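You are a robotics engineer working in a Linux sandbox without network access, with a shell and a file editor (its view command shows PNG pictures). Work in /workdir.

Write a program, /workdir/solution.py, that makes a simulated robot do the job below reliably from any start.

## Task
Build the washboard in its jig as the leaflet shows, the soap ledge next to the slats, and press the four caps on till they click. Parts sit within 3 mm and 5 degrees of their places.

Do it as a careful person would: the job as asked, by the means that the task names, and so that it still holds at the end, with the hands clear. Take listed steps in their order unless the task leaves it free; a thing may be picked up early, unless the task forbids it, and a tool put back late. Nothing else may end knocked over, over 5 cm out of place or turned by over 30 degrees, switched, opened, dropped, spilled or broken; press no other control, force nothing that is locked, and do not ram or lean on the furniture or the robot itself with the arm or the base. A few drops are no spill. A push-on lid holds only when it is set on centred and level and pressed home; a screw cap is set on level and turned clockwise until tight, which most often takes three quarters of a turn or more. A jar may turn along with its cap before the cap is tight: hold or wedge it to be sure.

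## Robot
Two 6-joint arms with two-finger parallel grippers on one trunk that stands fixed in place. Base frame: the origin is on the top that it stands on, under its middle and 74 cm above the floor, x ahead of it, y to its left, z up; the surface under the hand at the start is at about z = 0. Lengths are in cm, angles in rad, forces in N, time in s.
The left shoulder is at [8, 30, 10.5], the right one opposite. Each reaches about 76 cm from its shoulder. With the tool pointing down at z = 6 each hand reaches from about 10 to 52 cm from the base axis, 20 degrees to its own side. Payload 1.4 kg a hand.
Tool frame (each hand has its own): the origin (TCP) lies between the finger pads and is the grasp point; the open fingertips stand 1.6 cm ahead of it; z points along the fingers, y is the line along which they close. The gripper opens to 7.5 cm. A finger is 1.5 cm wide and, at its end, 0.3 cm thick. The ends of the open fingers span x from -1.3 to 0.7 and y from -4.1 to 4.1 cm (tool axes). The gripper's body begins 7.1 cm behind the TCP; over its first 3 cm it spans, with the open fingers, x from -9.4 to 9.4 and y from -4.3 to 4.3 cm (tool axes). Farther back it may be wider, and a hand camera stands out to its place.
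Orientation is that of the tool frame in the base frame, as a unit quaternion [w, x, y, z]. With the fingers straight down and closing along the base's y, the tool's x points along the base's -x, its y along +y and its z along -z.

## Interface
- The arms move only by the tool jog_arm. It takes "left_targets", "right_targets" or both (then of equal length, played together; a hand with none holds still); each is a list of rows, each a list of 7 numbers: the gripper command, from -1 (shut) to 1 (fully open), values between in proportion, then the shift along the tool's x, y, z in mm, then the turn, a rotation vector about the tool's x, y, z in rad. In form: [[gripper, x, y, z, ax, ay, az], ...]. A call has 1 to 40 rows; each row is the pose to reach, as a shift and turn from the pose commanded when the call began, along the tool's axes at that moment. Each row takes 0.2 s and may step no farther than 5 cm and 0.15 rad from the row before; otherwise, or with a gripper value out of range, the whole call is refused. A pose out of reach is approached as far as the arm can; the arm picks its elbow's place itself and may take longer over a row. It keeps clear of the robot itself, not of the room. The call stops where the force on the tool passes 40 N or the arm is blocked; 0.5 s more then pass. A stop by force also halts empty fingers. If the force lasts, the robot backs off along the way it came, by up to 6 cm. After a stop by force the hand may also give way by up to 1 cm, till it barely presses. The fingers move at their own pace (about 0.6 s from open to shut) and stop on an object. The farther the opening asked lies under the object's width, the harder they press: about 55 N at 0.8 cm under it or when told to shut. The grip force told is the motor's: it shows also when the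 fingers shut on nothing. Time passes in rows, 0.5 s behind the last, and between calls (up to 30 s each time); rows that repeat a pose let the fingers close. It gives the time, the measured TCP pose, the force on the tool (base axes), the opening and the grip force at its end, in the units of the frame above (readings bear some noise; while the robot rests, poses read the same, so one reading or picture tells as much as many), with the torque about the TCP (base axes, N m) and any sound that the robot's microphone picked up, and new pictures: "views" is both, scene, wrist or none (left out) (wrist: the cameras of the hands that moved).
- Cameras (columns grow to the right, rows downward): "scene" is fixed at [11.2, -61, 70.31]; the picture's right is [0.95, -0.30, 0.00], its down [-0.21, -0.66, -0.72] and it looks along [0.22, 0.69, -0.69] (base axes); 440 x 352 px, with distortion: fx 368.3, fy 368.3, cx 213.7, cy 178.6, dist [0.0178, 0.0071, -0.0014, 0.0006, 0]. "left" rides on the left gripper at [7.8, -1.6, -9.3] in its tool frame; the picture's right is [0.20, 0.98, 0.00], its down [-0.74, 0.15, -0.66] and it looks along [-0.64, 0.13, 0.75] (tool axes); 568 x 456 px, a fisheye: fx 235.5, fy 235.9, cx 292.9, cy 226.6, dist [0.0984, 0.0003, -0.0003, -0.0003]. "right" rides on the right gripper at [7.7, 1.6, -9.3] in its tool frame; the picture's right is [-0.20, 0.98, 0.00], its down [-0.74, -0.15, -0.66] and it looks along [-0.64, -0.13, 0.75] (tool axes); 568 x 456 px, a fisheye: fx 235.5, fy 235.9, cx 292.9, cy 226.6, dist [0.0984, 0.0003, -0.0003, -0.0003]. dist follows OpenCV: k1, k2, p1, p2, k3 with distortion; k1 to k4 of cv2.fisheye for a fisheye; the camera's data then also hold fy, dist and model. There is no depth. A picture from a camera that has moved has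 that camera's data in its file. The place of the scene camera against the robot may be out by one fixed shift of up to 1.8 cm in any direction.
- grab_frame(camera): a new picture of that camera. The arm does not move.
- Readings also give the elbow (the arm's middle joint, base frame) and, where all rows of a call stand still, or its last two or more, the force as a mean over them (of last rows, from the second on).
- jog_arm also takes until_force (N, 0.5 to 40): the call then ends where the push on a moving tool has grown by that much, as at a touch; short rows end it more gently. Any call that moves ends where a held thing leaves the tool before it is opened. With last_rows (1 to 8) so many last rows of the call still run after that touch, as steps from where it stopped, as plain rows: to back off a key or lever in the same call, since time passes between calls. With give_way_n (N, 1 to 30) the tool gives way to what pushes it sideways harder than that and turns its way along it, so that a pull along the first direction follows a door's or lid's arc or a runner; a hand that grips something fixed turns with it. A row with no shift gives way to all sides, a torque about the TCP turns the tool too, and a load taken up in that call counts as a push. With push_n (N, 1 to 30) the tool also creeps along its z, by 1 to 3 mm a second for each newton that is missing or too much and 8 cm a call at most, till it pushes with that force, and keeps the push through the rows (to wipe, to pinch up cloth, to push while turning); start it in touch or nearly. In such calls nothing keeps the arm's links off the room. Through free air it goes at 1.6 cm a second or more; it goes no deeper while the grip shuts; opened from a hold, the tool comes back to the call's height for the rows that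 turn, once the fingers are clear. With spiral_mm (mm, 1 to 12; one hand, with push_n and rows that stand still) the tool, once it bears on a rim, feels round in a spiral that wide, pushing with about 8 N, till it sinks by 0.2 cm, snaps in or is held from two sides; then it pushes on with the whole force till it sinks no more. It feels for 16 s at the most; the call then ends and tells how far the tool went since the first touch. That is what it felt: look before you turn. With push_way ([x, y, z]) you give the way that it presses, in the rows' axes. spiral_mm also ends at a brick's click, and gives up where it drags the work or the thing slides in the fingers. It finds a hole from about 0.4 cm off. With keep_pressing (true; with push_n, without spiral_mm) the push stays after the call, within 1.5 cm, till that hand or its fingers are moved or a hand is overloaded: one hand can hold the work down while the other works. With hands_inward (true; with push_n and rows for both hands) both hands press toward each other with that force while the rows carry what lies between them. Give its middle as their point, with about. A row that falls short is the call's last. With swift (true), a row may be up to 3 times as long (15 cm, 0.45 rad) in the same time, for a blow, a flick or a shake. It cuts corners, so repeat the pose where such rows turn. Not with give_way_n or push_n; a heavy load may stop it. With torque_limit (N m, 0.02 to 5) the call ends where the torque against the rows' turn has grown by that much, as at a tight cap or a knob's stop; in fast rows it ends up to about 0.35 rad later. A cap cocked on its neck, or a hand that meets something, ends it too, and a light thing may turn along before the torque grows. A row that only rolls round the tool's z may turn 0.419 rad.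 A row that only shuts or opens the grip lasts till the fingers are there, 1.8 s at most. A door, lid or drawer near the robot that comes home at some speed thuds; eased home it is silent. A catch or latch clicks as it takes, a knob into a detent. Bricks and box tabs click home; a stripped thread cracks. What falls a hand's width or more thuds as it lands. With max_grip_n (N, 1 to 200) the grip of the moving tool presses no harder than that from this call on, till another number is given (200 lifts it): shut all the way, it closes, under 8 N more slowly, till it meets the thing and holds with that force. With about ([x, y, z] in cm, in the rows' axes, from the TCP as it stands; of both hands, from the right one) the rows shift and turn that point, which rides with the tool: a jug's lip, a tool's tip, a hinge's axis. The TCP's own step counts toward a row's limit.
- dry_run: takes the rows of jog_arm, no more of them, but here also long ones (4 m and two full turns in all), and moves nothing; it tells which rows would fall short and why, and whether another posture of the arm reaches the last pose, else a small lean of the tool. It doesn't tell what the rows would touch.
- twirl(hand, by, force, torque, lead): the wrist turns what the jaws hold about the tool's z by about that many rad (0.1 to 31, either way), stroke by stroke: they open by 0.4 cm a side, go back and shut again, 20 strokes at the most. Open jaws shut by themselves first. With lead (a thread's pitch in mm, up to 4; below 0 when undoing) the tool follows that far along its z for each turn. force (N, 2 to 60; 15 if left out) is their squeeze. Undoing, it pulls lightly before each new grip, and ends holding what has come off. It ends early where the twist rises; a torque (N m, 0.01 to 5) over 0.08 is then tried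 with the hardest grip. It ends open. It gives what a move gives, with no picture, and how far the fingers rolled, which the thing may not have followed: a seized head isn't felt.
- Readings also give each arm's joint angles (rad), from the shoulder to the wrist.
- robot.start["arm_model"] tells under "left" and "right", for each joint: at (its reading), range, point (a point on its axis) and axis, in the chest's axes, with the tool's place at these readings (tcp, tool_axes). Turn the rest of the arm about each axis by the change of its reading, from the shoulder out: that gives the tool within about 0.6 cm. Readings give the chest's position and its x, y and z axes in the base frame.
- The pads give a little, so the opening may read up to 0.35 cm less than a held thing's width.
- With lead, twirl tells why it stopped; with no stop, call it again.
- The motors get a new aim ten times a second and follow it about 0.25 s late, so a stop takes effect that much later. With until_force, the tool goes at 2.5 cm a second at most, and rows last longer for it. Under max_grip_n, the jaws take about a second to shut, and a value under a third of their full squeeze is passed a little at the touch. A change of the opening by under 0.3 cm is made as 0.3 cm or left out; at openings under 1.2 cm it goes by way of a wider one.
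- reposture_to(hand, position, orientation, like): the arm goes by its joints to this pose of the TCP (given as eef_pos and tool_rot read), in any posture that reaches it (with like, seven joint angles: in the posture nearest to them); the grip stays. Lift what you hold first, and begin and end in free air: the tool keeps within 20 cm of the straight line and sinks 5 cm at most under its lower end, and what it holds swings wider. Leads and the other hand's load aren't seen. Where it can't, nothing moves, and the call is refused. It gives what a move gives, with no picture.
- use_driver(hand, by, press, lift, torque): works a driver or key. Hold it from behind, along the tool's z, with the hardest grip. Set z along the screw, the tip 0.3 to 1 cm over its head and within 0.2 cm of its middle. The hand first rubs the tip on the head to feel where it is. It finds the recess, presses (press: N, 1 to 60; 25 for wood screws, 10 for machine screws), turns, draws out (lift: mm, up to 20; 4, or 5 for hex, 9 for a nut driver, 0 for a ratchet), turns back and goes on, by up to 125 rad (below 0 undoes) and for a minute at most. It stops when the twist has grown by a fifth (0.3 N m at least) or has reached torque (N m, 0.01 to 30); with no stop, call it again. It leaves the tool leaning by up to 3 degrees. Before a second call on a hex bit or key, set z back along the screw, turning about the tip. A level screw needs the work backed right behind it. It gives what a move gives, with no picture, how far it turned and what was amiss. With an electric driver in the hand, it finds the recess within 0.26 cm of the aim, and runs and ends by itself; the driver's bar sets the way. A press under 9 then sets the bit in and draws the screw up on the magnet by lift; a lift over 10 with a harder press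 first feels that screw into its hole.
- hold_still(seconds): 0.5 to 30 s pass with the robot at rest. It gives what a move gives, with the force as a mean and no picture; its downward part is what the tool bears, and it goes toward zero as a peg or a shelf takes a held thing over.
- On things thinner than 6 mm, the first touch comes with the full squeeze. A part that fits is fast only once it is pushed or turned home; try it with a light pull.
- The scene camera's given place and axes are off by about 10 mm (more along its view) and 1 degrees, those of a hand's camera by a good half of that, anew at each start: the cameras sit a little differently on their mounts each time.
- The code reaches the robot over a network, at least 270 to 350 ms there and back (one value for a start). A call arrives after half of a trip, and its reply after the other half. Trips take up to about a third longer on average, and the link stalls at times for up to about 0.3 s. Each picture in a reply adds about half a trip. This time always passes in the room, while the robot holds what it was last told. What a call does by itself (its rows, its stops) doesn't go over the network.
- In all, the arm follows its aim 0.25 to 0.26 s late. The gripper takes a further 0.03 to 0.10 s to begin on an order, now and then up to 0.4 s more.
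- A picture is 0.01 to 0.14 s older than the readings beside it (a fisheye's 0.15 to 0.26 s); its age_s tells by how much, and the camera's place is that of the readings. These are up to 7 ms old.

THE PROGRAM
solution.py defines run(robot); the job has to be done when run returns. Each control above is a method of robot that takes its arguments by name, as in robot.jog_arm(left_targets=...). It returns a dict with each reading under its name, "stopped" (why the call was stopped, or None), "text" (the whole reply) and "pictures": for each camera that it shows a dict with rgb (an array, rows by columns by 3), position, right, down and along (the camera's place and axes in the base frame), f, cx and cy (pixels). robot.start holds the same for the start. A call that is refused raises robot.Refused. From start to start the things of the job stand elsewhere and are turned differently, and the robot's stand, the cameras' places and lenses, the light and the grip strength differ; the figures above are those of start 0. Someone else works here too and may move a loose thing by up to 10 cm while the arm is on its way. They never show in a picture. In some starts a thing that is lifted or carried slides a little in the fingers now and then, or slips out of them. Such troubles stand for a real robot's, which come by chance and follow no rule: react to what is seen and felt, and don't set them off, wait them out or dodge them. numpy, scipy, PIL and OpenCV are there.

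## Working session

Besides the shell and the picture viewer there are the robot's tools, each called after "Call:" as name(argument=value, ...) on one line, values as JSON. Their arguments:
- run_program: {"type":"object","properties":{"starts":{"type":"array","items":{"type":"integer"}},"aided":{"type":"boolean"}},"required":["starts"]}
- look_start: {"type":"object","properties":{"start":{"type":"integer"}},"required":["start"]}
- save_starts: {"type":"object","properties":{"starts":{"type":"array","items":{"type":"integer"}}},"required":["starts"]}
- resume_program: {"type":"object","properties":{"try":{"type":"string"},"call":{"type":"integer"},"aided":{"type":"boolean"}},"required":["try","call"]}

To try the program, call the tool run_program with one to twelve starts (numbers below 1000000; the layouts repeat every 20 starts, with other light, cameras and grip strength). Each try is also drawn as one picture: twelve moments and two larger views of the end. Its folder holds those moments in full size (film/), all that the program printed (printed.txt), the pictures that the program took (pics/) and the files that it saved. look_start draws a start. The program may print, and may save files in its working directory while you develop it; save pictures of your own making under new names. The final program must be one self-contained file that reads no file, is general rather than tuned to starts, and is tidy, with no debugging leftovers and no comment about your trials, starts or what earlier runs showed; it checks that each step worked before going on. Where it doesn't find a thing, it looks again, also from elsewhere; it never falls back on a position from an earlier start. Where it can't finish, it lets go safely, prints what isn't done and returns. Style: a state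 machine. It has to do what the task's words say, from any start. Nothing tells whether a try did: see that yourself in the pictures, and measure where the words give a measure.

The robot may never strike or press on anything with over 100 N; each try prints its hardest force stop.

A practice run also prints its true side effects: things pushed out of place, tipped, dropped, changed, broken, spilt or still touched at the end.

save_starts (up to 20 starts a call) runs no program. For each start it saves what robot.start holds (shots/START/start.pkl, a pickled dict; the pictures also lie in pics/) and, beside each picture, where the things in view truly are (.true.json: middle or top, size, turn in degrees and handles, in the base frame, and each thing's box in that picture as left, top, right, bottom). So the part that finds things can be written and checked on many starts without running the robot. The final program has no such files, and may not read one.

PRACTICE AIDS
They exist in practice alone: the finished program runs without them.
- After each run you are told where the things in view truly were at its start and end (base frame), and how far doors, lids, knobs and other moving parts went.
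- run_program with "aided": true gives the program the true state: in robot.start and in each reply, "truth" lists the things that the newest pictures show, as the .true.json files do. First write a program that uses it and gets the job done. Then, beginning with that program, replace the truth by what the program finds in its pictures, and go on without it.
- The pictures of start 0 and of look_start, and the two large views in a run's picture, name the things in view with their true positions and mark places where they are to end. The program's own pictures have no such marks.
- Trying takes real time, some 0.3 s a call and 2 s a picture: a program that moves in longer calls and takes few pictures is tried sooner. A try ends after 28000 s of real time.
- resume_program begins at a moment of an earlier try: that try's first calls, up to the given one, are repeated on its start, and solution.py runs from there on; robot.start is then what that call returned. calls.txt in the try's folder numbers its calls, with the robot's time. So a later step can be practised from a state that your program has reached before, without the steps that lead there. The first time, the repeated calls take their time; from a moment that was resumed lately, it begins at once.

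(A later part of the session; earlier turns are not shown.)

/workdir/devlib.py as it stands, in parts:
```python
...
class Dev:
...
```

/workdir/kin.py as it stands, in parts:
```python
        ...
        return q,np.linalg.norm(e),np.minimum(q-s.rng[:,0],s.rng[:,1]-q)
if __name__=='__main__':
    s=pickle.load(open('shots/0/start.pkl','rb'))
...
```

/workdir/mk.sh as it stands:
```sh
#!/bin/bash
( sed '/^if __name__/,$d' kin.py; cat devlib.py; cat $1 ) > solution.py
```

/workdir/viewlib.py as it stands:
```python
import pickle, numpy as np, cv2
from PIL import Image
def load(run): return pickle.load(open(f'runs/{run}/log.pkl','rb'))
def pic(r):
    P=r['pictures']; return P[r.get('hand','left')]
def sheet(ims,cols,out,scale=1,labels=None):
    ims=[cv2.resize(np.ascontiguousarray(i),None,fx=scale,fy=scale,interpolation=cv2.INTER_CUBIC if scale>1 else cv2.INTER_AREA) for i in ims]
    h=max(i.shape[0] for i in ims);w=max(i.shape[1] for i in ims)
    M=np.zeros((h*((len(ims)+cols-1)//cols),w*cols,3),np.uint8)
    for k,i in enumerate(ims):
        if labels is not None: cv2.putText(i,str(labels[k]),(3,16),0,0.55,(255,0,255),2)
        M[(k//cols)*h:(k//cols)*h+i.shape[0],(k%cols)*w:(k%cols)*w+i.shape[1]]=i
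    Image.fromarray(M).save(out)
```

View /workdir/v/a.png

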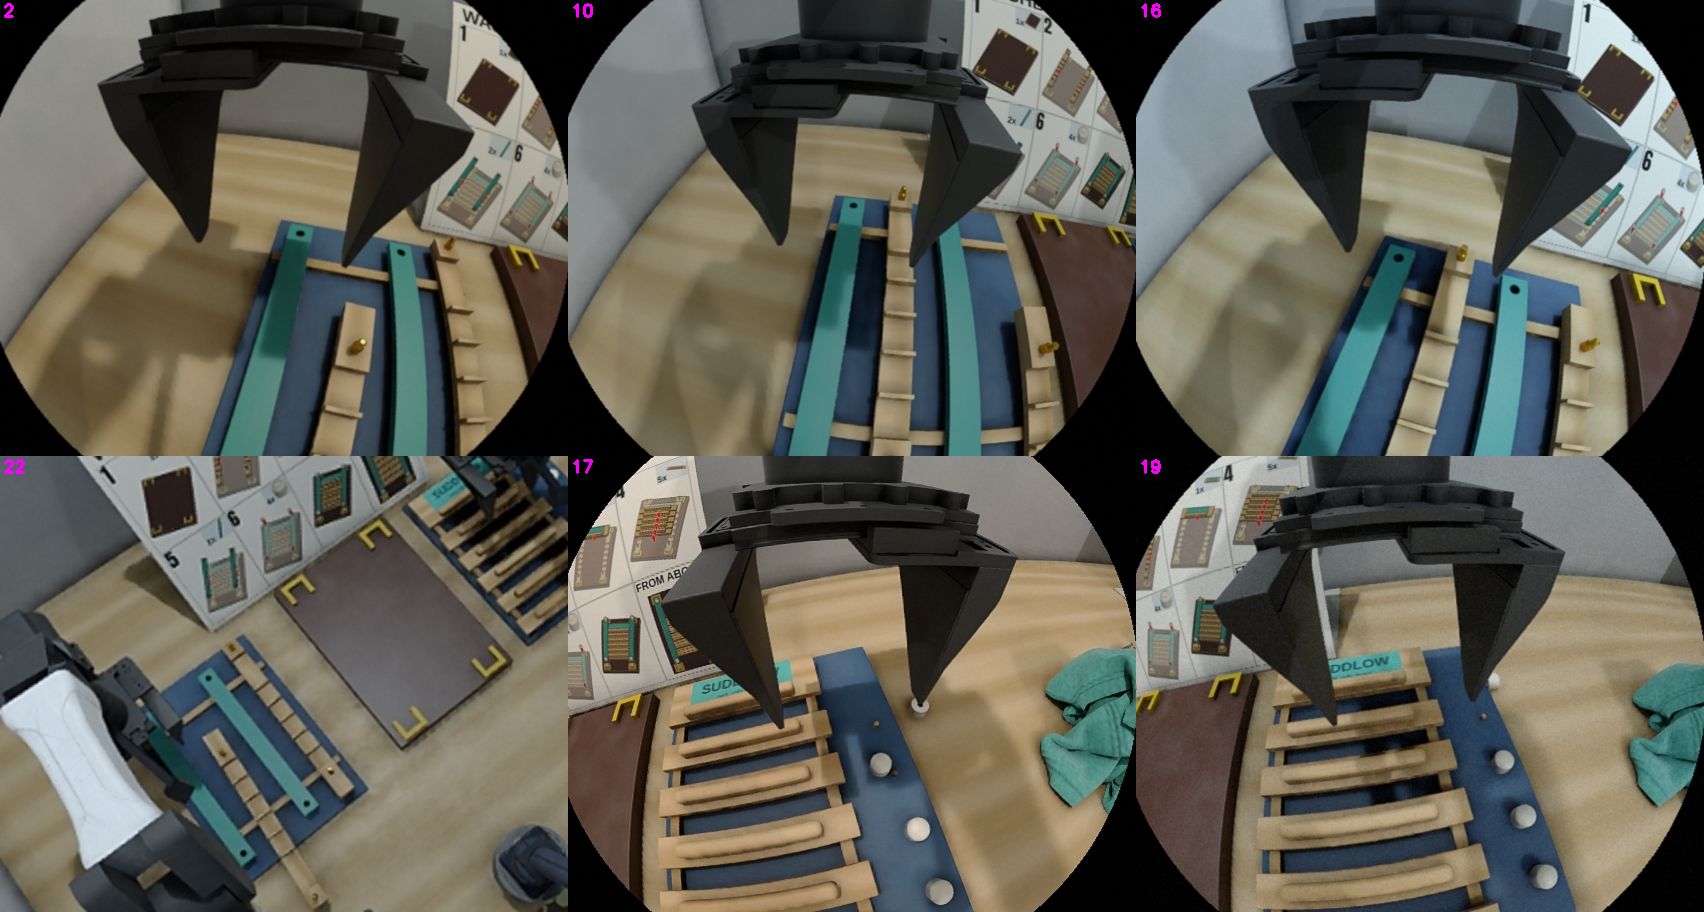

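```bash
cd /workdir
cat > vis.py <<'E'
import numpy as np, cv2
from scipy.spatial import ConvexHull
from scipy.spatial.transform import Rotation
from scipy.ndimage import gaussian_filter1d

def rv(v): return Rotation.from_rotvec(v).as_matrix()
def pose(p=(0,0,0),R=np.eye(3)):
    T=np.eye(4);T[:3,:3]=R;T[:3,3]=p;return T
def inv(T): return pose(-T[:3,:3].T@T[:3,3],T[:3,:3].T)
def apply(T,P): return np.asarray(P)@T[:3,:3].T+T[:3,3]
def step(d): return pose(d[:3],rv(d[3:]))
def diff(A,B):
    D=inv(A)@B; return np.r_[D[:3,3],Rotation.from_matrix(D[:3,:3]).as_rotvec()]
def flat(x,y,z,deg): return pose((x,y,z),rv([0,0,np.radians(deg)]))

PAINT=dict(table=(150,128,90),wood=(150,120,78),blue=(38,62,92),teal=(40,105,95),mint=(55,150,135),plate=(72,52,50),yellow=(150,130,30),brass=(120,85,15),white=(160,160,155),black=(25,25,25),hole=(8,25,22))
PID={k:i for i,k in enumerate(PAINT)}
LOGPAINT=np.log(np.array(list(PAINT.values()),float)+12)

def box(x0,x1,y0,y1,z0,z1): return np.array([(x,y,z) for x in(x0,x1) for y in(y0,y1) for z in(z0,z1)],float)
def lathe(x,y,profile,n=20):
    a=np.arange(n)*2*np.pi/n; k=2/(1+np.cos(np.pi/n))
    return np.vstack([np.c_[x+k*r*np.cos(a),y+k*r*np.sin(a),np.full(n,z)] for r,z in profile])
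def rounded(x0,x1,y0,y1,z0,z1,r):
    out=[]
    for sx,x in((-1,x0+r),(1,x1-r)):
        for sy,y in((-1,y0+r),(1,y1-r)):
            for a in np.linspace(0,np.pi/2,4):
                d=np.array([sx*np.cos(a),sy*np.sin(a),0])
                out.append(np.array([x,y,z0])+r*d)
                for b in np.linspace(0,np.pi/2,4)[:-1]:
                    out.append(np.array([x,y,z1-r+r*np.sin(b)])+r*np.cos(b)*d)
            out.append([x,y,z1])
    return np.array(out)

class Shape:
    def __init__(s,pieces,spacing=0.12):
        s.planes=[];s.paint=[];s.weight=[];rows=[];s.bounds=[];base=0
        for k,(pts,paint,wt) in enumerate(pieces):
            h=ConvexHull(pts)
            _,first,face=np.unique(h.equations.round(5)+0.,axis=0,return_index=True,return_inverse=True)
            pl=h.equations[first]; s.planes.append(pl); s.paint.append(PID[paint]); s.weight.append(wt)
            s.bounds.append((pts.min(0),pts.max(0)))
            for a,nb in enumerate(h.neighbors):
                for m,b in enumerate(nb):
                    if face[a]<face[b] and wt>0:
                        i,j=np.delete(h.simplices[a],m); L=np.linalg.norm(pts[j]-pts[i]); n=max(1,int(round(L/spacing)))
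                        f=(np.arange(n)+.5)/n
                        rows.append(np.c_[pts[i]+f[:,None]*(pts[j]-pts[i]),np.tile(np.r_[(pts[j]-pts[i])/L,pl[face[a],:3],pl[face[b],:3],k,L/n,base+i,base+j],(n,1)),f])
            base+=len(pts)
        r=np.vstack(rows) if rows else np.zeros((0,17))
        s.P,s.tan,s.na,s.nb=r[:,:3],r[:,3:6],r[:,6:9],r[:,9:12]; s.piece=r[:,12].astype(int); s.len=r[:,13]; s.vi=r[:,14:16].astype(int); s.f=r[:,16]
        s.sharp=(s.na*s.nb).sum(1)<0.75
        s.verts=np.vstack([p[0] for p in pieces]); s.lo,s.hi=s.verts.min(0),s.verts.max(0)
        s.paint=np.array(s.paint); s.weight=np.array(s.weight,float)

def hits_box(o,rd,lo,hi):
    a=(lo-o)*rd;b=(hi-o)*rd
    far=np.maximum(a,b).min(1)
    return (np.minimum(a,b).max(1)<=far)&(far>0)

def cast(rays,items,table=None):
    """items: (shape, pose in the camera frame). Returns depth, item, paint, normal."""
    n=len(rays);depth=np.full(n,1e3);who=np.full(n,-1);paint=np.full(n,PID['table']);normal=np.zeros((n,3))
    if table is not None:
        up=table[:3,2];c=rays@up
        t=(table[:3,3]@up)/np.where(c<-1e-3,c,-1e-3);depth=np.minimum(t,depth);normal[:]=up
    for k,(sh,T) in enumerate(items):
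        R=T[:3,:3];o=-R.T@T[:3,3];d=rays@R;rd=1/np.where(d==0,1e-12,d)
        sub=np.flatnonzero(hits_box(o,rd,sh.lo,sh.hi))
        if not len(sub): continue
        d,rd=d[sub],rd[sub]
        for pl,pa,(lo,hi) in zip(sh.planes,sh.paint,sh.bounds):
            m=np.flatnonzero(hits_box(o,rd,lo,hi))
            if not len(m): continue
            c=d[m]@pl[:,:3].T;c[c==0]=1e-12;t=-(pl[:,:3]@o+pl[:,3])/c
            tin=np.where(c<0,t,-1e9);f=tin.argmax(1);tin=tin[np.arange(len(m)),f];tout=np.where(c>0,t,1e9).min(1)
            ok=(tin<tout)&(tin>0)&(tin<depth[sub[m]]);i=sub[m[ok]]
            depth[i]=tin[ok];who[i]=k;paint[i]=pa;normal[i]=pl[f[ok],:3]@R.T
    return depth,who,paint,normal

class Lens:
    def __init__(s,p):
        s.f=np.array([p['f'],p['fy']]);s.c=np.array([p['cx'],p['cy']]);s.k=np.array(p['dist'],float)
        s.h,s.w=p['rgb'].shape[:2]
        s.th=np.linspace(0,1.7,2000);s.thd=s.bend(s.th)
    def bend(s,t): return t*np.polyval(np.r_[s.k[::-1],1],t*t)
    def project(s,P):
        r=np.hypot(P[...,0],P[...,1])+1e-12
        return P[...,:2]*(s.bend(np.arctan2(r,P[...,2]))/r)[...,None]*s.f+s.c
    def rays(s,uv):
        m=(uv-s.c)/s.f;r=np.hypot(m[...,0],m[...,1])+1e-12;t=np.interp(r,s.thd,s.th)
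        return np.concatenate([m*(np.sin(t)/r)[...,None],np.cos(t)[...,None]],-1)
    def inside(s,uv,margin=4):
        return (uv[:,0]>margin)&(uv[:,0]<s.w-1-margin)&(uv[:,1]>margin)&(uv[:,1]<s.h-1-margin)&(np.hypot(*(uv-s.c).T)<280-margin)

def sample(img,uv):
    return cv2.remap(img,uv[...,0].astype(np.float32),uv[...,1].astype(np.float32),cv2.INTER_CUBIC,borderMode=cv2.BORDER_REPLICATE)

def edges(lens,items,table,pitch=3.0,gap=1.6):
    """Visible edge samples of the items."""
    rng=np.random.default_rng(0);out=[]
    for k,(sh,T) in enumerate(items):
        if not len(sh.P): continue
        o=-T[:3,:3].T@T[:3,3];v=o-sh.P;fa=(sh.na*v).sum(1)>0;fb=(sh.nb*v).sum(1)>0
        i=np.flatnonzero((fa!=fb)|(fa&fb&sh.sharp));P=apply(T,sh.P[i]);uv=lens.project(P)
        ok=lens.inside(uv)&(P[:,2]>0.5);i,P,uv=i[ok],P[ok],uv[ok]
        t=(lens.project(P+0.01*sh.tan[i]@T[:3,:3].T)-uv)/0.01;L=np.hypot(*t.T)+1e-9
        keep=np.diff(np.floor(np.cumsum(np.minimum(L*sh.len[i]/pitch,1))),prepend=0)>0
        i,P,uv,t=i[keep],P[keep],uv[keep],t[keep]/L[keep,None]
        out.append(np.c_[np.full(len(i),k),i,P,uv,-t[:,1],t[:,0],sh.weight[sh.piece[i]]])
    A=np.vstack(out);E=dict(item=A[:,0].astype(int),idx=A[:,1].astype(int),P=A[:,2:5],uv=A[:,5:7],n=A[:,7:9],w=A[:,9])
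    N=len(A);offs=np.array([0,-gap,gap,-0.3,0.3])
    rays=lens.rays(E['uv'][None]+offs[:,None,None]*E['n'][None])
    depth,who,paint,normal=[a.reshape(5,N,*a.shape[1:]) for a in cast(rays.reshape(-1,3),items,table)]
    dist=np.linalg.norm(E['P'],axis=1);X=rays*depth[...,None]
    def same(a,b): return (paint[a]==paint[b])&((normal[a]*normal[b]).sum(1)>0.8)&(np.abs(((X[a]-X[b])*normal[a]).sum(1))<0.08)
    def alike(a,b): return (who[a]==who[b])&(paint[a]==paint[b])&(np.abs(depth[a]-depth[b])<0.06*dist)
    seen=np.minimum(depth[3],depth[4])>dist*0.99-0.05
    clean=(same(1,3)|(alike(1,3)&(paint[1]!=paint[2])))&(same(2,4)|(alike(2,4)&(paint[1]!=paint[2])))
    ok=seen&~same(1,2)&~same(3,4)&clean
    E.update(pa=paint[1],pb=paint[2],wa=who[1],wb=who[2],na=normal[1],nb=normal[2])
    return {k:v[ok] for k,v in E.items()}

def along_normal(lens,E):
    """Change of the offset along the normal with the point (camera frame)."""
    return np.stack([((lens.project(E['P']+e)-E['uv'])*E['n']).sum(1)/1e-3 for e in np.eye(3)*1e-3],1)

def render(lens,items,table,stride=1):
    u,v=np.meshgrid(np.arange(0,lens.w,stride),np.arange(0,lens.h,stride))
    d,who,paint,n=cast(lens.rays(np.stack([u,v],-1).reshape(-1,2).astype(float)),items,table)
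    return [a.reshape(u.shape+a.shape[1:]) for a in(d,who,paint,n)]

RES=0.5
def responses(img,E,reach):
    """Edge evidence along each sample's normal, from -reach to reach px."""
    s=np.arange(-reach-3,reach+3+1e-6,RES);t=E['n'][:,::-1]*[1,-1]
    c=sum(sample(img,E['uv'][:,None]+s[None,:,None]*E['n'][:,None]+k*t[:,None]) for k in(-1,0,1))/3
    g=gaussian_filter1d(c,0.7/RES,axis=1,order=1)[:,6:-6]/RES
    L=np.log(np.maximum(gaussian_filter1d(c,0.7/RES,axis=1),0)+12)
    o=L[:,10:-2]-L[:,2:-10];d=(LOGPAINT[E['pb']]-LOGPAINT[E['pa']])[:,None]
    oc=o-o.mean(2,keepdims=True);dc=d-d.mean(2,keepdims=True)
    tol=0.10+0.45*np.linalg.norm(dc,axis=2)
    match=np.exp(-0.5*(np.linalg.norm(oc-0.85*dc,axis=2)/tol)**2-0.5*((o-0.85*d).mean(2)/0.8)**2)
    mag=np.linalg.norm(g,axis=2)
    return mag,match,np.linalg.norm(o,axis=2),o

def peaks(mag,match,size,reach,keep=4):
    top=(mag[:,1:-1]>mag[:,:-2])&(mag[:,1:-1]>=mag[:,2:])
    q=np.where(top,(match*size**2/(size**2+0.2**2))[:,1:-1],0)
    j=np.argsort(-q,1)[:,:keep];r=np.arange(len(q))[:,None]
    a,b,c=mag[r,j],mag[r,j+1],mag[r,j+2]
    return -reach+RES*(j+1+np.clip(0.5*(a-c)/np.minimum(a-2*b+c,-1e-9),-1,1)),q[r,j]
E
cat > geo.py <<'E'
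from vis import *
G0=dict(jl=15.25,jw=10.5,jh=2.0,ph=2.6,py=7.3,pi=1.32,po=1.8,pe=14.12,pE=14.6,pa=12.2,
 sw=1.2,sl=14.,sb=0.9,sh=1.6,sth=1.6,snear=-9.2,sfar=12.0,t0=-6.1,tp=3.0,tt=0.15,stn=-10.2,stf=13.0,r1=0.31,z1=2.5,r2=0.21,z2=3.3,
 cw=1.2,cl=12.8,ch=0.9,chx=11.6,chr=0.37,
 ll=8.5,lw=1.3,lh=0.7,rl=5.7,rw=0.7,rh=2.0,rr=0.5,lz=1.6,
 nw=2.7,n0=-2.3,n1=-1.3,nl=5.5,nh=2.0,nr=0.4,m0=-1.1,m1=2.5,ml=5.5,
 kr=0.9,kh=1.5,kc=0.25,kt=0.65,
 bh=0.4,bx=15.,by=10.5,brx=9.0,brw=0.4,bry=10.,brh=1.6,
 ah=0.4,ax=15.,ay=12.,ar0=-4.0,ar1=10.0,arw=0.4,arx0=-14.5,arx1=14.5,apy=-9.8,apx=-11.,apr=0.18,aph=1.1,arh=1.6)
def pieces(g):
    g=type('G',(),g);M={}
    M['jig']=[(box(-g.jl,g.jl,-g.jw,g.jw,0,g.jh),'plate',1)]
    for sx in(-1,1):
        for y in(-g.py,g.py):
            M['jig'].append((box(sx*g.pe,sx*g.pE,y-g.po,y+g.po,g.jh,g.ph),'yellow',1))
            for sy in(-1,1): M['jig'].append((box(sx*g.pa,sx*g.pe,y+sy*g.pi,y+sy*g.po,g.jh,g.ph),'yellow',1))
    S=[(box(-g.sl,g.sl,-g.sw,g.sw,0,g.sb),'wood',1),(box(-g.sl,g.snear,-g.sw,g.sw,g.sb,g.sh),'wood',1),(box(g.sfar,g.sl,-g.sw,g.sw,g.sb,g.sh),'wood',1)]
    S+=[(box(g.t0+i*g.tp-g.tt,g.t0+i*g.tp+g.tt,-g.sw,g.sw,g.sb,g.sth),'wood',1) for i in range(5)]
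    for x in(g.stn,g.stf):
        S+=[(lathe(x,0,[(g.r1,g.sh),(g.r1,g.z1)],12),'brass',1),(lathe(x,0,[(g.r2,g.z1),(g.r2,g.z2)],12),'brass',1)]
    M['stile']=S
    M['strip']=[(box(-g.cl,g.cl,-g.cw,g.cw,0,g.ch),'teal',1)]+[(lathe(x,0,[(g.chr,g.ch-0.002),(g.chr,g.ch+0.002)],16),'hole',1) for x in(-g.chx,g.chx)]
    M['slat']=[(box(-g.lw,g.lw,-g.ll,g.ll,0,g.lh),'wood',1),(rounded(-g.rw,g.rw,-g.rl,g.rl,g.lh,g.rh,g.rr),'wood',.3)]
    M['name']=[(box(-g.nw,g.nw,-g.ll,g.ll,0,g.lh),'wood',1),(rounded(g.n0,g.n1,-g.nl,g.nl,g.lh,g.nh,g.nr),'wood',.3),(box(g.m0,g.m1,-g.ml,g.ml,g.lh,g.lh+0.004),'mint',1)]
    M['cap']=[(lathe(0,0,[(g.kr,-g.kh/2),(g.kr,g.kh/2-g.kc),(g.kt,g.kh/2)]),'white',1)]
    M['stile board']=[(box(-g.bx,g.bx,-g.by,g.by,0,g.bh),'blue',1)]+[(box(x-g.brw,x+g.brw,-g.bry,g.bry,g.bh,g.brh),'wood',1) for x in(-g.brx,g.brx)]
    M['slat board']=[(box(-g.ax,g.ax,-g.ay,g.ay,0,g.ah),'blue',1)]+[(box(g.arx0,g.arx1,y-g.arw,y+g.arw,g.ah,g.arh),'wood',1) for y in(g.ar0,g.ar1)]
    M['slat board']+=[(lathe(g.apx+5*i,g.apy,[(g.apr,g.ah),(g.apr,g.aph)],8),'wood',0) for i in range(4)]
    return M
KIND={'notched stile':'stile','cover strip':'strip','ribbed slat':'slat','name board':'name','stud cap':'cap','washboard jig':'jig','stile board':'stile board','slat board':'slat board'}
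def truth_bodies(things):
    out=[]
    for t in things:
        if t['name'] not in KIND: continue
        k=KIND[t['name']];x,y,z=t['centre']
        z={'cap':z,'slat':1.6,'name':1.6}.get(k,t['foot_top_z'][0])
        out.append([k,flat(x,y,z,t['yaw']+90)])
    return out
def cam_pose(p):
    R=Rotation.from_matrix(np.c_[p['right'],p['down'],p['along']]).as_matrix()
    return pose(p['position'],R)
def overlay(rgb,uv,scale=2,col=None,crop=None):
    im=cv2.resize(np.ascontiguousarray(rgb),None,fx=scale,fy=scale,interpolation=cv2.INTER_CUBIC)
    for i,p in enumerate(uv):
        q=((p+0.5)*scale-0.5).round().astype(int)
        if 0<=q[0]<im.shape[1]-1 and 0<=q[1]<im.shape[0]-1: im[q[1]:q[1]+2,q[0]:q[0]+2]=(255,0,0) if col is None else col[i]
    return im
E
cat > t1.py <<'E'
from geo import *
from viewlib import *
import time
L=load('005_start1')
th={}
for r in L:
    for t in r['truth']: th[(t['name'],tuple(t['centre']))]=t
B=truth_bodies(th.values())
M={k:Shape(v) for k,v in pieces(G0).items()}
ims=[]
for i in (7,21,23,36):
    p=pic(L[i]);lens=Lens(p);C=inv(cam_pose(p))
    items=[(M[k],C@T) for k,T in B]
    t=time.time();E=edges(lens,items,C);print(len(E['uv']),time.time()-t)
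    ims.append(overlay(p['rgb'],E['uv'],1.5)[::-1,::-1])
sheet(ims,2,'v/a.png')
E
python3 t1.py
```

```text
2924 0.07556366920471191
2319 0.06807422637939453
2031 0.05378150939941406
2245 0.07131338119506836
```

View /workdir/v/a.png

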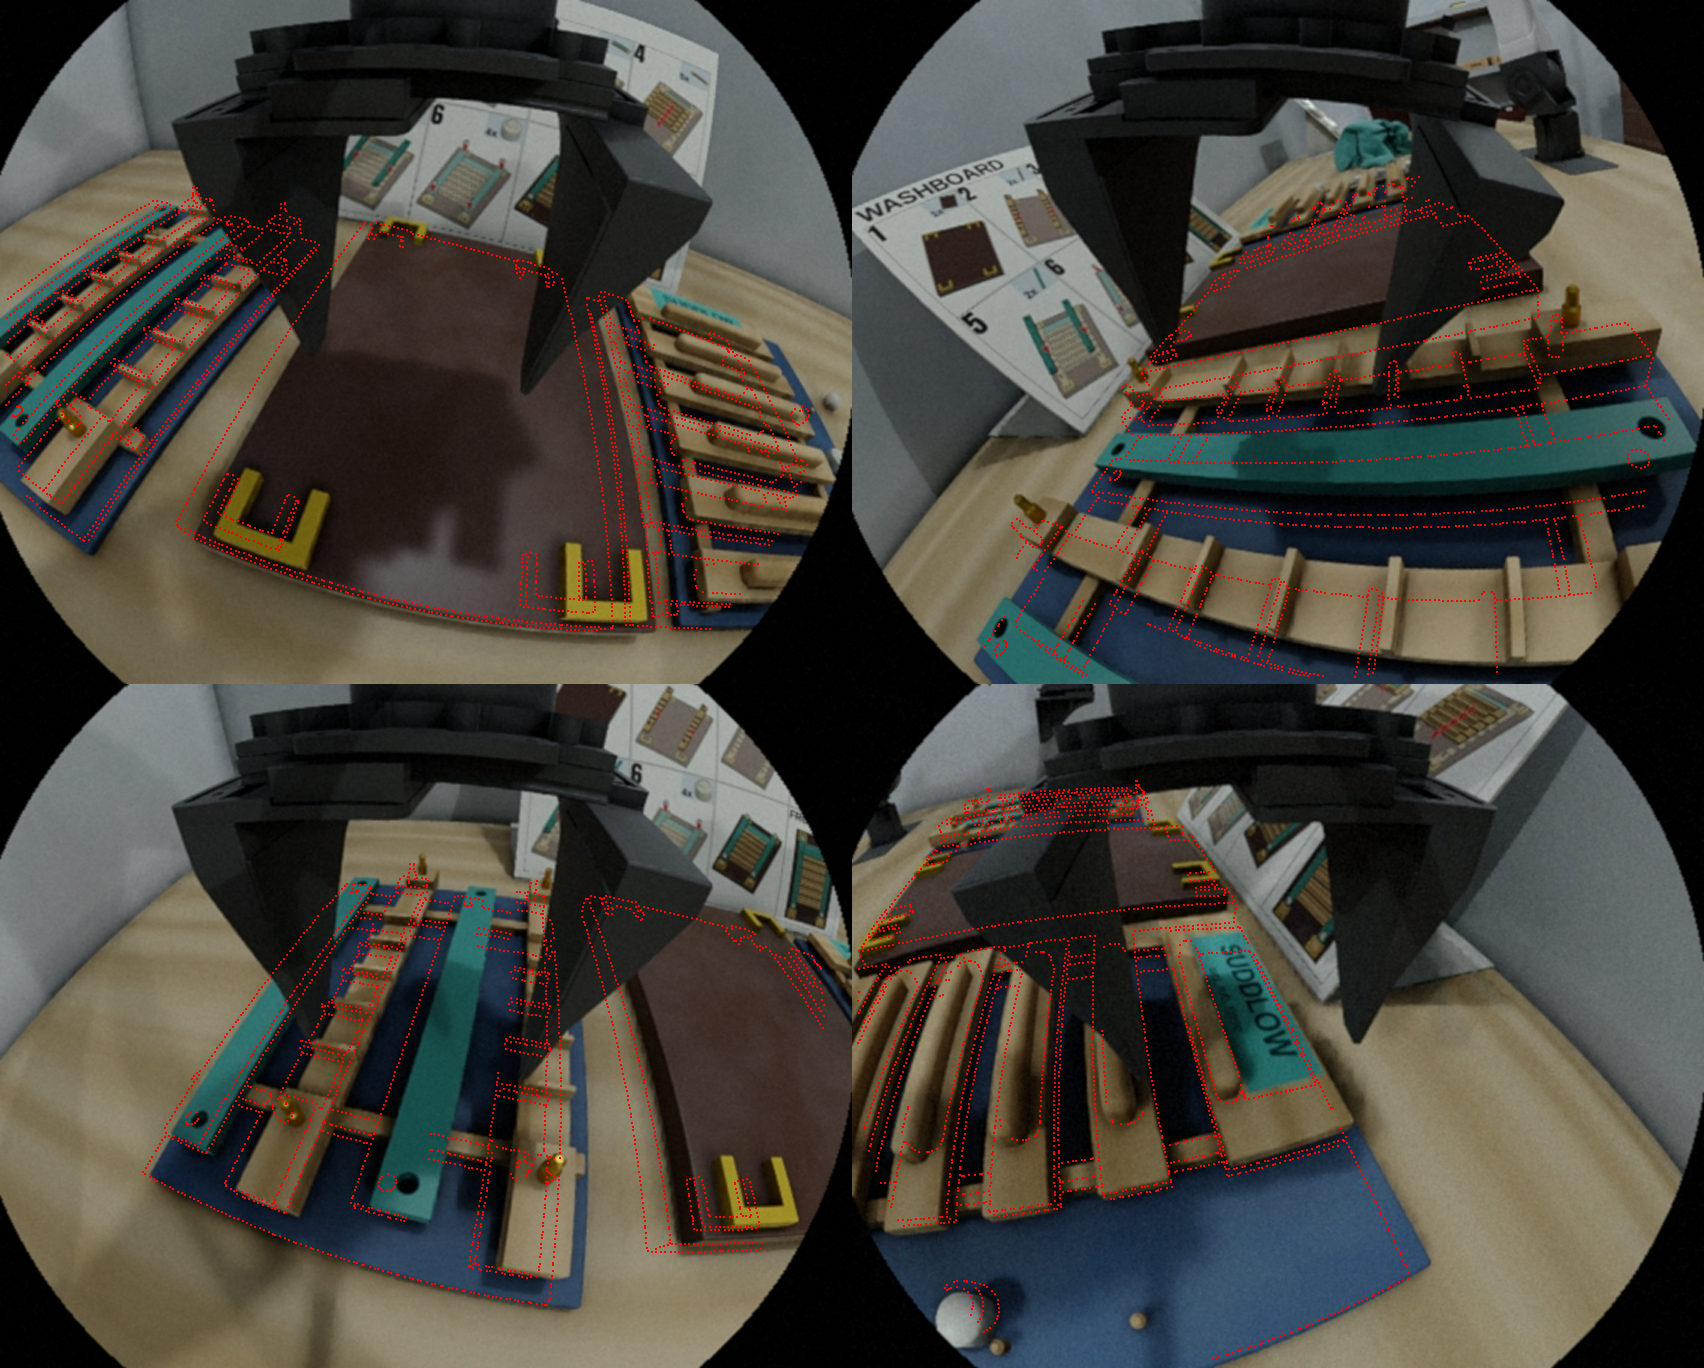

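```bash
cd /workdir; cat >> vis.py <<'E'

def anneal(J,w,at,q,P,sigmas,starts=1,seed=0):
    """Best x ~ N(0, P) for offsets J x to meet the candidate edges; returns x, its score, and each sample's weight and aim."""
    Pi=np.linalg.inv(P);X=np.zeros((starts,len(P)))
    X[1:]=np.random.default_rng(seed).multivariate_normal(np.zeros(len(P)),P,starts-1)
    for sg in sigmas:
        e=at[None]-(X@J.T)[...,None];k=q*np.exp(-0.5*(e/sg)**2);tot=k.sum(2)
        W=w*tot/(tot+0.12);aim=(k*at).sum(2)/(tot+1e-12)
        H=(J.T*(W/(NOISE*sg**2))[:,None])@J+Pi
        X=np.linalg.solve(H,((W*aim/(NOISE*sg**2))@J)[...,None])[...,0]
    e=at[None]-(X@J.T)[...,None];tot=(q*np.exp(-0.5*(e/sg)**2)).sum(2)
    score=(w*np.log1p(tot/0.12)).sum(1)/NOISE-0.5*((X@Pi)*X).sum(1);b=score.argmax()
    return X[b],score[b],W[b],aim[b]
NOISE=6.
def twist_rows(g,P,T):
    """Rows for a small step of the frame T (in its own axes) that carries the points P."""
    return np.c_[g@T[:3,:3],np.cross(P-T[:3,3],g)@T[:3,:3]]
E
cat > ba.py <<'E'
from geo import *
from viewlib import *
import sys,time,json
def gripmask(L,h):
    a=np.array([r['pictures'][h]['rgb'].max(2) for r in L if h in r['pictures'] and r[h+'_width']>7.4]).astype(float)
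    m=(np.percentile(a,85,axis=0)<62).astype(np.uint8)
    return cv2.dilate(cv2.morphologyEx(m,cv2.MORPH_OPEN,np.ones((2,2))),np.ones((9,9)))>0
def meas(lens,img,mask,M,B,C,reach,pitch=3.):
    Ci=inv(C);items=[(M[k],Ci@T) for k,T in B]
    E=edges(lens,items,Ci,pitch)
    ok=~mask[E['uv'][:,1].round().astype(int),E['uv'][:,0].round().astype(int)]&(np.linalg.norm(E['P'],axis=1)<45)
    E={k:v[ok] for k,v in E.items()}
    mag,match,size,o=responses(img,E,reach);at,q=peaks(mag,match,size,reach,6 if reach>8 else 3)
    g=along_normal(lens,E)
    return E,g,at,q,items
def fitcam(lens,img,mask,M,B,C,coarse=True):
    for reach,sig,starts,sc in ([(30,[12,9,7,5,4,3,3,2,2],40,1),(12,[5,4,3,2,2,1.5,1.5],20,.4)] if coarse else [])+[(5,[2,1.5,1,1,.8,.8],1,.2)]:
        E,g,at,q,_=meas(lens,img,mask,M,B,C,reach,6. if reach>8 else 3.)
        J=-twist_rows(g,E['P'],np.eye(4));P=np.diag(np.r_[[.8]*3,[.035]*3]**2)*sc**2
        x,s,W,aim=anneal(J,E['w'],at,q,P,sig,starts);C=C@step(x)
    return C,W.sum()/E['w'].sum()
if __name__=='__main__':
    L=load('005_start1');th={}
    for r in L:
        for t in r['truth']: th[(t['name'],tuple(t['centre']))]=t
    B=truth_bodies(th.values());B=[b for b in B if not(b[0]=='cap' and b[1][2,3]<1)]
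    M={k:Shape(v) for k,v in pieces(G0).items()}
    masks={h:gripmask(L,h) for h in('left','right')}
    cams={}
    for i in range(6,len(L)):
        p=pic(L[i]);lens=Lens(p);C0=cam_pose(p);t=time.time()
        C,f=fitcam(lens,p['rgb'].astype(np.float32),masks[L[i]['hand']],M,B,C0)
        d=diff(C0,C);print(i,d[:3].round(2),np.degrees(d[3:]).round(1),round(f,2),round(time.time()-t,2));cams[i]=C
    pickle.dump((G0,B,cams,masks),open('ba0.pkl','wb'))
E
python3 ba.py
```

```text
6 [ 0.56 -0.88  0.96] [0.1 1.9 2.3] 0.51 0.2
7 [ 0.53 -0.69  1.27] [-0.8  2.   2.1] 0.51 0.27
8 [ 0.3  -0.44  1.31] [-0.2  2.2  1.8] 0.46 0.25
9 [ 0.54 -0.04  0.64] [2.6 2.  1.4] 0.47 0.23
10 [-0.06  0.04  0.94] [3.2 3.4 2.5] 0.43 0.19
11 [ 0.27 -0.4   0.92] [1.4 2.2 1.9] 0.47 0.15
12 [ 0.36 -0.14  0.27] [3.5 1.1 0.8] 0.47 0.15
13 [ 0.27 -0.43  0.39] [ 3.6 -0.4 -0.3] 0.49 0.13
14 [ 0.21 -0.26  0.26] [3.5 0.1 0.2] 0.53 0.18
15 [ 0.29 -0.21  0.92] [1.  1.8 1.3] 0.57 0.18
16 [ 0.69 -0.54  0.4 ] [ 2.5 -0.3 -0.8] 0.59 0.23
17 [ 0.48 -0.69  0.34] [ 2.   0.8 -0.2] 0.55 0.24
18 [ 0.63 -0.45  0.44] [ 2.2 -0.2 -0.5] 0.58 0.24
19 [ 0.43 -0.65  0.51] [ 1.7 -0.7 -0.9] 0.53 0.21
20 [ 0.39 -0.82  0.5 ] [ 2.2 -0.6 -0.9] 0.5 0.21
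21 [ 0.53 -0.75  0.43] [ 2.7 -0.5 -0.3] 0.52 0.24
22 [ 0.49 -0.85  0.39] [2.5 0.3 0.2] 0.52 0.22
23 [ 0.26 -0.3   0.89] [0.4 1.8 1.4] 0.56 0.21
24 [ 0.22 -0.16  0.99] [0.6 1.5 0.9] 0.55 0.2
25 [ 0.28 -0.1   0.82] [2.2 1.5 1.1] 0.56 0.16
26 [-0.06 -0.72  0.97] [-1.2  1.5  1. ] 0.59 0.17
27 [-0.03 -0.56  0.9 ] [-0.5  1.4  0.9] 0.56 0.15
28 [ 0.04 -0.81  0.95] [-0.7  1.8  1.1] 0.52 0.14
29 [-0.16 -0.11  0.49] [1.9 0.8 0.1] 0.54 0.12
30 [0.22 0.02 0.74] [ 2.3 -0.2  2. ] 0.62 0.16
31 [-0.15  0.05  0.68] [ 2.5 -0.8  1.5] 0.61 0.19
32 [-0.19  0.07  0.72] [ 2.6 -1.3  1.2] 0.56 0.19
33 [-0.23  0.08  0.69] [ 2.5 -1.3  1.1] 0.62 0.21
34 [-0.21  0.01  0.74] [ 3.3 -1.5  1. ] 0.59 0.16
35 [-0.39 -0.41  0.74] [ 3.2 -1.   1.1] 0.59 0.17
36 [-0.42 -0.59  0.95] [1.  1.2 3.6] 0.56 0.22
37 [-0.58 -0.23  0.87] [1.3 1.2 3. ] 0.6 0.23
38 [-0.58 -0.21  0.91] [1.1 1.2 2.9] 0.6 0.21
39 [ 0.21 -0.41  0.47] [ 2.  -2.5 -0.5] 0.62 0.17
40 [ 0.31 -0.16  0.87] [ 1.  -3.3 -0.6] 0.59 0.21
41 [ 0.2  -0.27  1.08] [ 0.8 -3.7 -0.7] 0.56 0.19
42 [0.15 0.06 0.7 ] [ 3.4 -0.6  1.7] 0.63 0.12
43 [ 0.26 -0.02  0.55] [ 2.7 -0.4  1.4] 0.58 0.06
44 [0.08 0.21 0.7 ] [ 3.  -0.5  1.7] 0.58 0.19
45 [0.17 0.03 0.79] [ 2.4 -0.1  1.7] 0.62 0.18
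46 [-0.9  -0.03  1.08] [ 1.8 -2.9 -0.4] 0.51 0.26
47 [-0.79 -1.1   0.21] [ 2.7 -0.3  1.9] 0.52 0.16
48 [ 0.2  -0.49  0.16] [ 3.3 -0.5  2. ] 0.45 0.13
```

```bash
cd /workdir; cat > ba2.py <<'E'
from ba import *
import geo
FIX=dict(jl=.03,jw=.03,ph=.03,sw=.015,sl=.02,z2=.03,cw=.015,cl=.02,ch=.03,ll=.02,lw=.02,nw=.02,kr=.02,kh=.03,bx=.03,by=.03,ax=.03,ay=.03,brh=.03,arh=.03,lz=1e-4)
def run(frames,g,B,cams,masks,sched,B0,intr=None):
    keys=list(g);nk=len(keys);nb=len(B);ids=list(cams)
    for reach,sg in sched:
        pc=pieces(g);M={k:Shape(v) for k,v in pc.items()}
        dV={k:np.zeros((len(M[k].verts),3,nk)) for k in M}
        for j,key in enumerate(keys):
            p2=pieces({**g,key:g[key]+1e-3})
            for k in M: dV[k][:,:,j]=(np.vstack([p[0] for p in p2[k]])-M[k].verts)/1e-3
        n=nk+6*nb+4+6*len(ids);H=np.zeros((n,n));b=np.zeros(n);res=[];ws=[];stat={}
        for ci,i in enumerate(ids):
            h,p=frames[i];lens=Lens(p)
            E,gr,at,q,items=meas(lens,p['rgb'].astype(np.float32),masks[h],M,B,cams[i],reach)
            k=q*np.exp(-0.5*(at/sg)**2);tot=k.sum(1);W=E['w']*tot/(tot+0.12);aim=(k*at).sum(1)/(tot+1e-12)
            J=np.zeros((len(W),nk+6*nb+4+6))
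            for m,(sh,T) in enumerate(items):
                s=E['item']==m;ix=E['idx'][s]
                if not s.any(): continue
                f=sh.f[ix][:,None,None];dP=dV[B[m][0]][sh.vi[ix,0]]*(1-f)+dV[B[m][0]][sh.vi[ix,1]]*f
                J[s,:nk]=np.einsum('ni,nik->nk',gr[s]@T[:3,:3],dP)
                J[s,nk+6*m:nk+6*m+6]=twist_rows(gr[s],E['P'][s],T)
                stat.setdefault(B[m][0],[]).append(np.c_[W[s],aim[s],E['w'][s]])
            o=nk+6*nb
            if intr:
                J[:,o:o+2]=E['n'];J[:,o+2]=((E['uv']-lens.c)*E['n']).sum(1)/235
                dl=(LOGPAINT[E['pb']]-LOGPAINT[E['pa']]).mean(1);J[:,o+3]=np.tanh(dl*2)
            J[:,-6:]=-twist_rows(gr,E['P'],np.eye(4))
            ix=np.r_[np.arange(o+4),o+4+6*ci+np.arange(6)];Wn=W/(6*max(sg,0.5)**2)
            H[np.ix_(ix,ix)]+=(J.T*Wn)@J;b[ix]+=J.T@(Wn*aim);res.append(aim);ws.append(W)
        pr=np.r_[[FIX.get(k,0.3) for k in keys],np.tile([.04,.04,.02,.001,.001,.006],nb),[2,2,2,1],np.tile([1,1,1,.05,.05,.05],len(ids))]
        x0=np.r_[[geo.G0[k]-g[k] if k in FIX else 0 for k in keys],np.concatenate([diff(B[m][1],B0[m][1]) for m in range(nb)]),np.zeros(4+6*len(ids))]
        Hh=H+np.diag(pr**-2.);x=np.linalg.solve(Hh,b+x0/pr**2);sd=np.sqrt(np.diag(np.linalg.inv(Hh)))
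        for j,k in enumerate(keys): g[k]+=x[j]
        for m in range(nb): B[m][1]=B[m][1]@step(x[nk+6*m:nk+6*m+6])
        for ci,i in enumerate(ids): cams[i]=cams[i]@step(x[o+4+6*ci:][:6])
        res=np.concatenate(res);ws=np.concatenate(ws)
        print(reach,sg,'rms',np.sqrt((ws*res**2).sum()/ws.sum()).round(3),'w',ws.mean().round(3),'intr',x[o:o+4].round(2),flush=True)
    print(' '.join('%s=%.3f(%d)'%(k,g[k],sd[j]*1000) for j,k in enumerate(keys)))
    for k,v in stat.items():
        v=np.vstack(v);print(k,len(v),'sup %.2f rms %.2f'%(v[:,0].sum()/v[:,2].sum(),np.sqrt((v[:,0]*v[:,1]**2).sum()/v[:,0].sum())),end='; ')
    return g,B,cams
def show(frames,g,B,cams,masks,I,out,scale=1.5):
    M={k:Shape(v) for k,v in pieces(g).items()};ims=[]
    for i in I:
        h,p=frames[i];E,gr,at,q,items=meas(Lens(p),p['rgb'].astype(np.float32),masks[h],M,B,cams[i],3)
        tot=(q*np.exp(-0.5*(at/.7)**2)).sum(1)
        ims.append(overlay(p['rgb'],E['uv'],scale,[(0,255,0) if t>0.12 else (255,0,0) for t in tot])[::-1,::-1])
    sheet(ims,2,out)
if __name__=='__main__':
    import copy
    L=load('005_start1');frames={i:(L[i]['hand'],pic(L[i])) for i in range(1,len(L))}
    g,B,cams,masks=pickle.load(open('ba0.pkl','rb'));B0=copy.deepcopy(B);g=dict(g)
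    run(frames,g,B,cams,masks,[(10,4),(10,4),(8,3),(8,3),(6,2),(6,2),(6,1.5),(4,1.2),(4,1),(3,.8),(3,.8)],B0)
    pickle.dump((g,B,cams,masks,B0),open('ba1.pkl','wb'))
    show(frames,g,B,cams,masks,(7,21,23,36),'v/a.png')
E
time python3 ba2.py
```

```text
10 4 rms 1.51 w 0.762 intr [0. 0. 0. 0.]
10 4 rms 1.419 w 0.765 intr [0. 0. 0. 0.]
8 3 rms 1.239 w 0.729 intr [0. 0. 0. 0.]
8 3 rms 1.215 w 0.73 intr [0. 0. 0. 0.]
6 2 rms 0.899 w 0.653 intr [0. 0. 0. 0.]
6 2 rms 0.871 w 0.656 intr [0. 0. 0. 0.]
6 1.5 rms 0.717 w 0.623 intr [0. 0. 0. 0.]
4 1.2 rms 0.593 w 0.602 intr [0. 0. 0. 0.]
4 1 rms 0.523 w 0.584 intr [0. 0. 0. 0.]
3 0.8 rms 0.457 w 0.563 intr [0. 0. 0. 0.]
3 0.8 rms 0.433 w 0.567 intr [0. 0. 0. 0.]
jl=15.258(10) jw=10.529(7) jh=1.625(11) ph=2.535(12) py=7.299(7) pi=1.278(7) po=1.969(6) pe=14.086(14) pE=14.806(11) pa=11.655(12) sw=1.197(2) sl=14.001(11) sb=0.635(8) sh=1.488(10) sth=1.476(11) snear=-9.061(14) sfar=11.797(18) t0=-6.203(12) tp=3.009(3) tt=0.156(3) stn=-10.404(14) stf=12.815(18) r1=0.363(5) z1=2.586(26) r2=0.234(8) z2=3.227(18) cw=1.194(2) cl=12.807(10) ch=0.851(8) chx=11.618(13) chr=0.447(7) ll=8.489(7) lw=1.289(2) lh=0.720(7) rl=5.911(19) rw=0.608(6) rh=2.216(12) rr=0.883(9) lz=1.600(0) nw=2.706(9) n0=-2.540(27) n1=-1.508(46) nl=5.516(58) nh=2.027(61) nr=0.203(130) m0=-1.069(16) m1=2.535(31) ml=5.888(13) kr=0.901(5) kh=1.499(23) kc=0.357(24) kt=0.581(11) bh=0.644(14) bx=14.982(11) by=10.489(10) brx=9.024(7) brw=0.477(4) bry=9.975(17) brh=1.481(15) ah=0.679(15) ax=14.984(13) ay=11.997(9) ar0=-4.306(9) ar1=10.313(11) arw=0.467(4) arx0=-14.277(23) arx1=15.031(49) apy=-9.800(300) apx=-11.000(300) apr=0.180(300) aph=1.100(300) arh=1.522(15)
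stile 16570 sup 0.61 rms 0.43; strip 8678 sup 0.65 rms 0.28; slat 20672 sup 0.61 rms 0.42; name 3324 sup 0.67 rms 0.41; cap 1410 sup 0.67 rms 0.41; stile board 5655 sup 0.71 rms 0.39; jig 11374 sup 0.58 rms 0.57; slat board 6216 sup 0.66 rms 0.45; 
real	0m35.994s
user	1m8.388s
sys	0m0.448s
```

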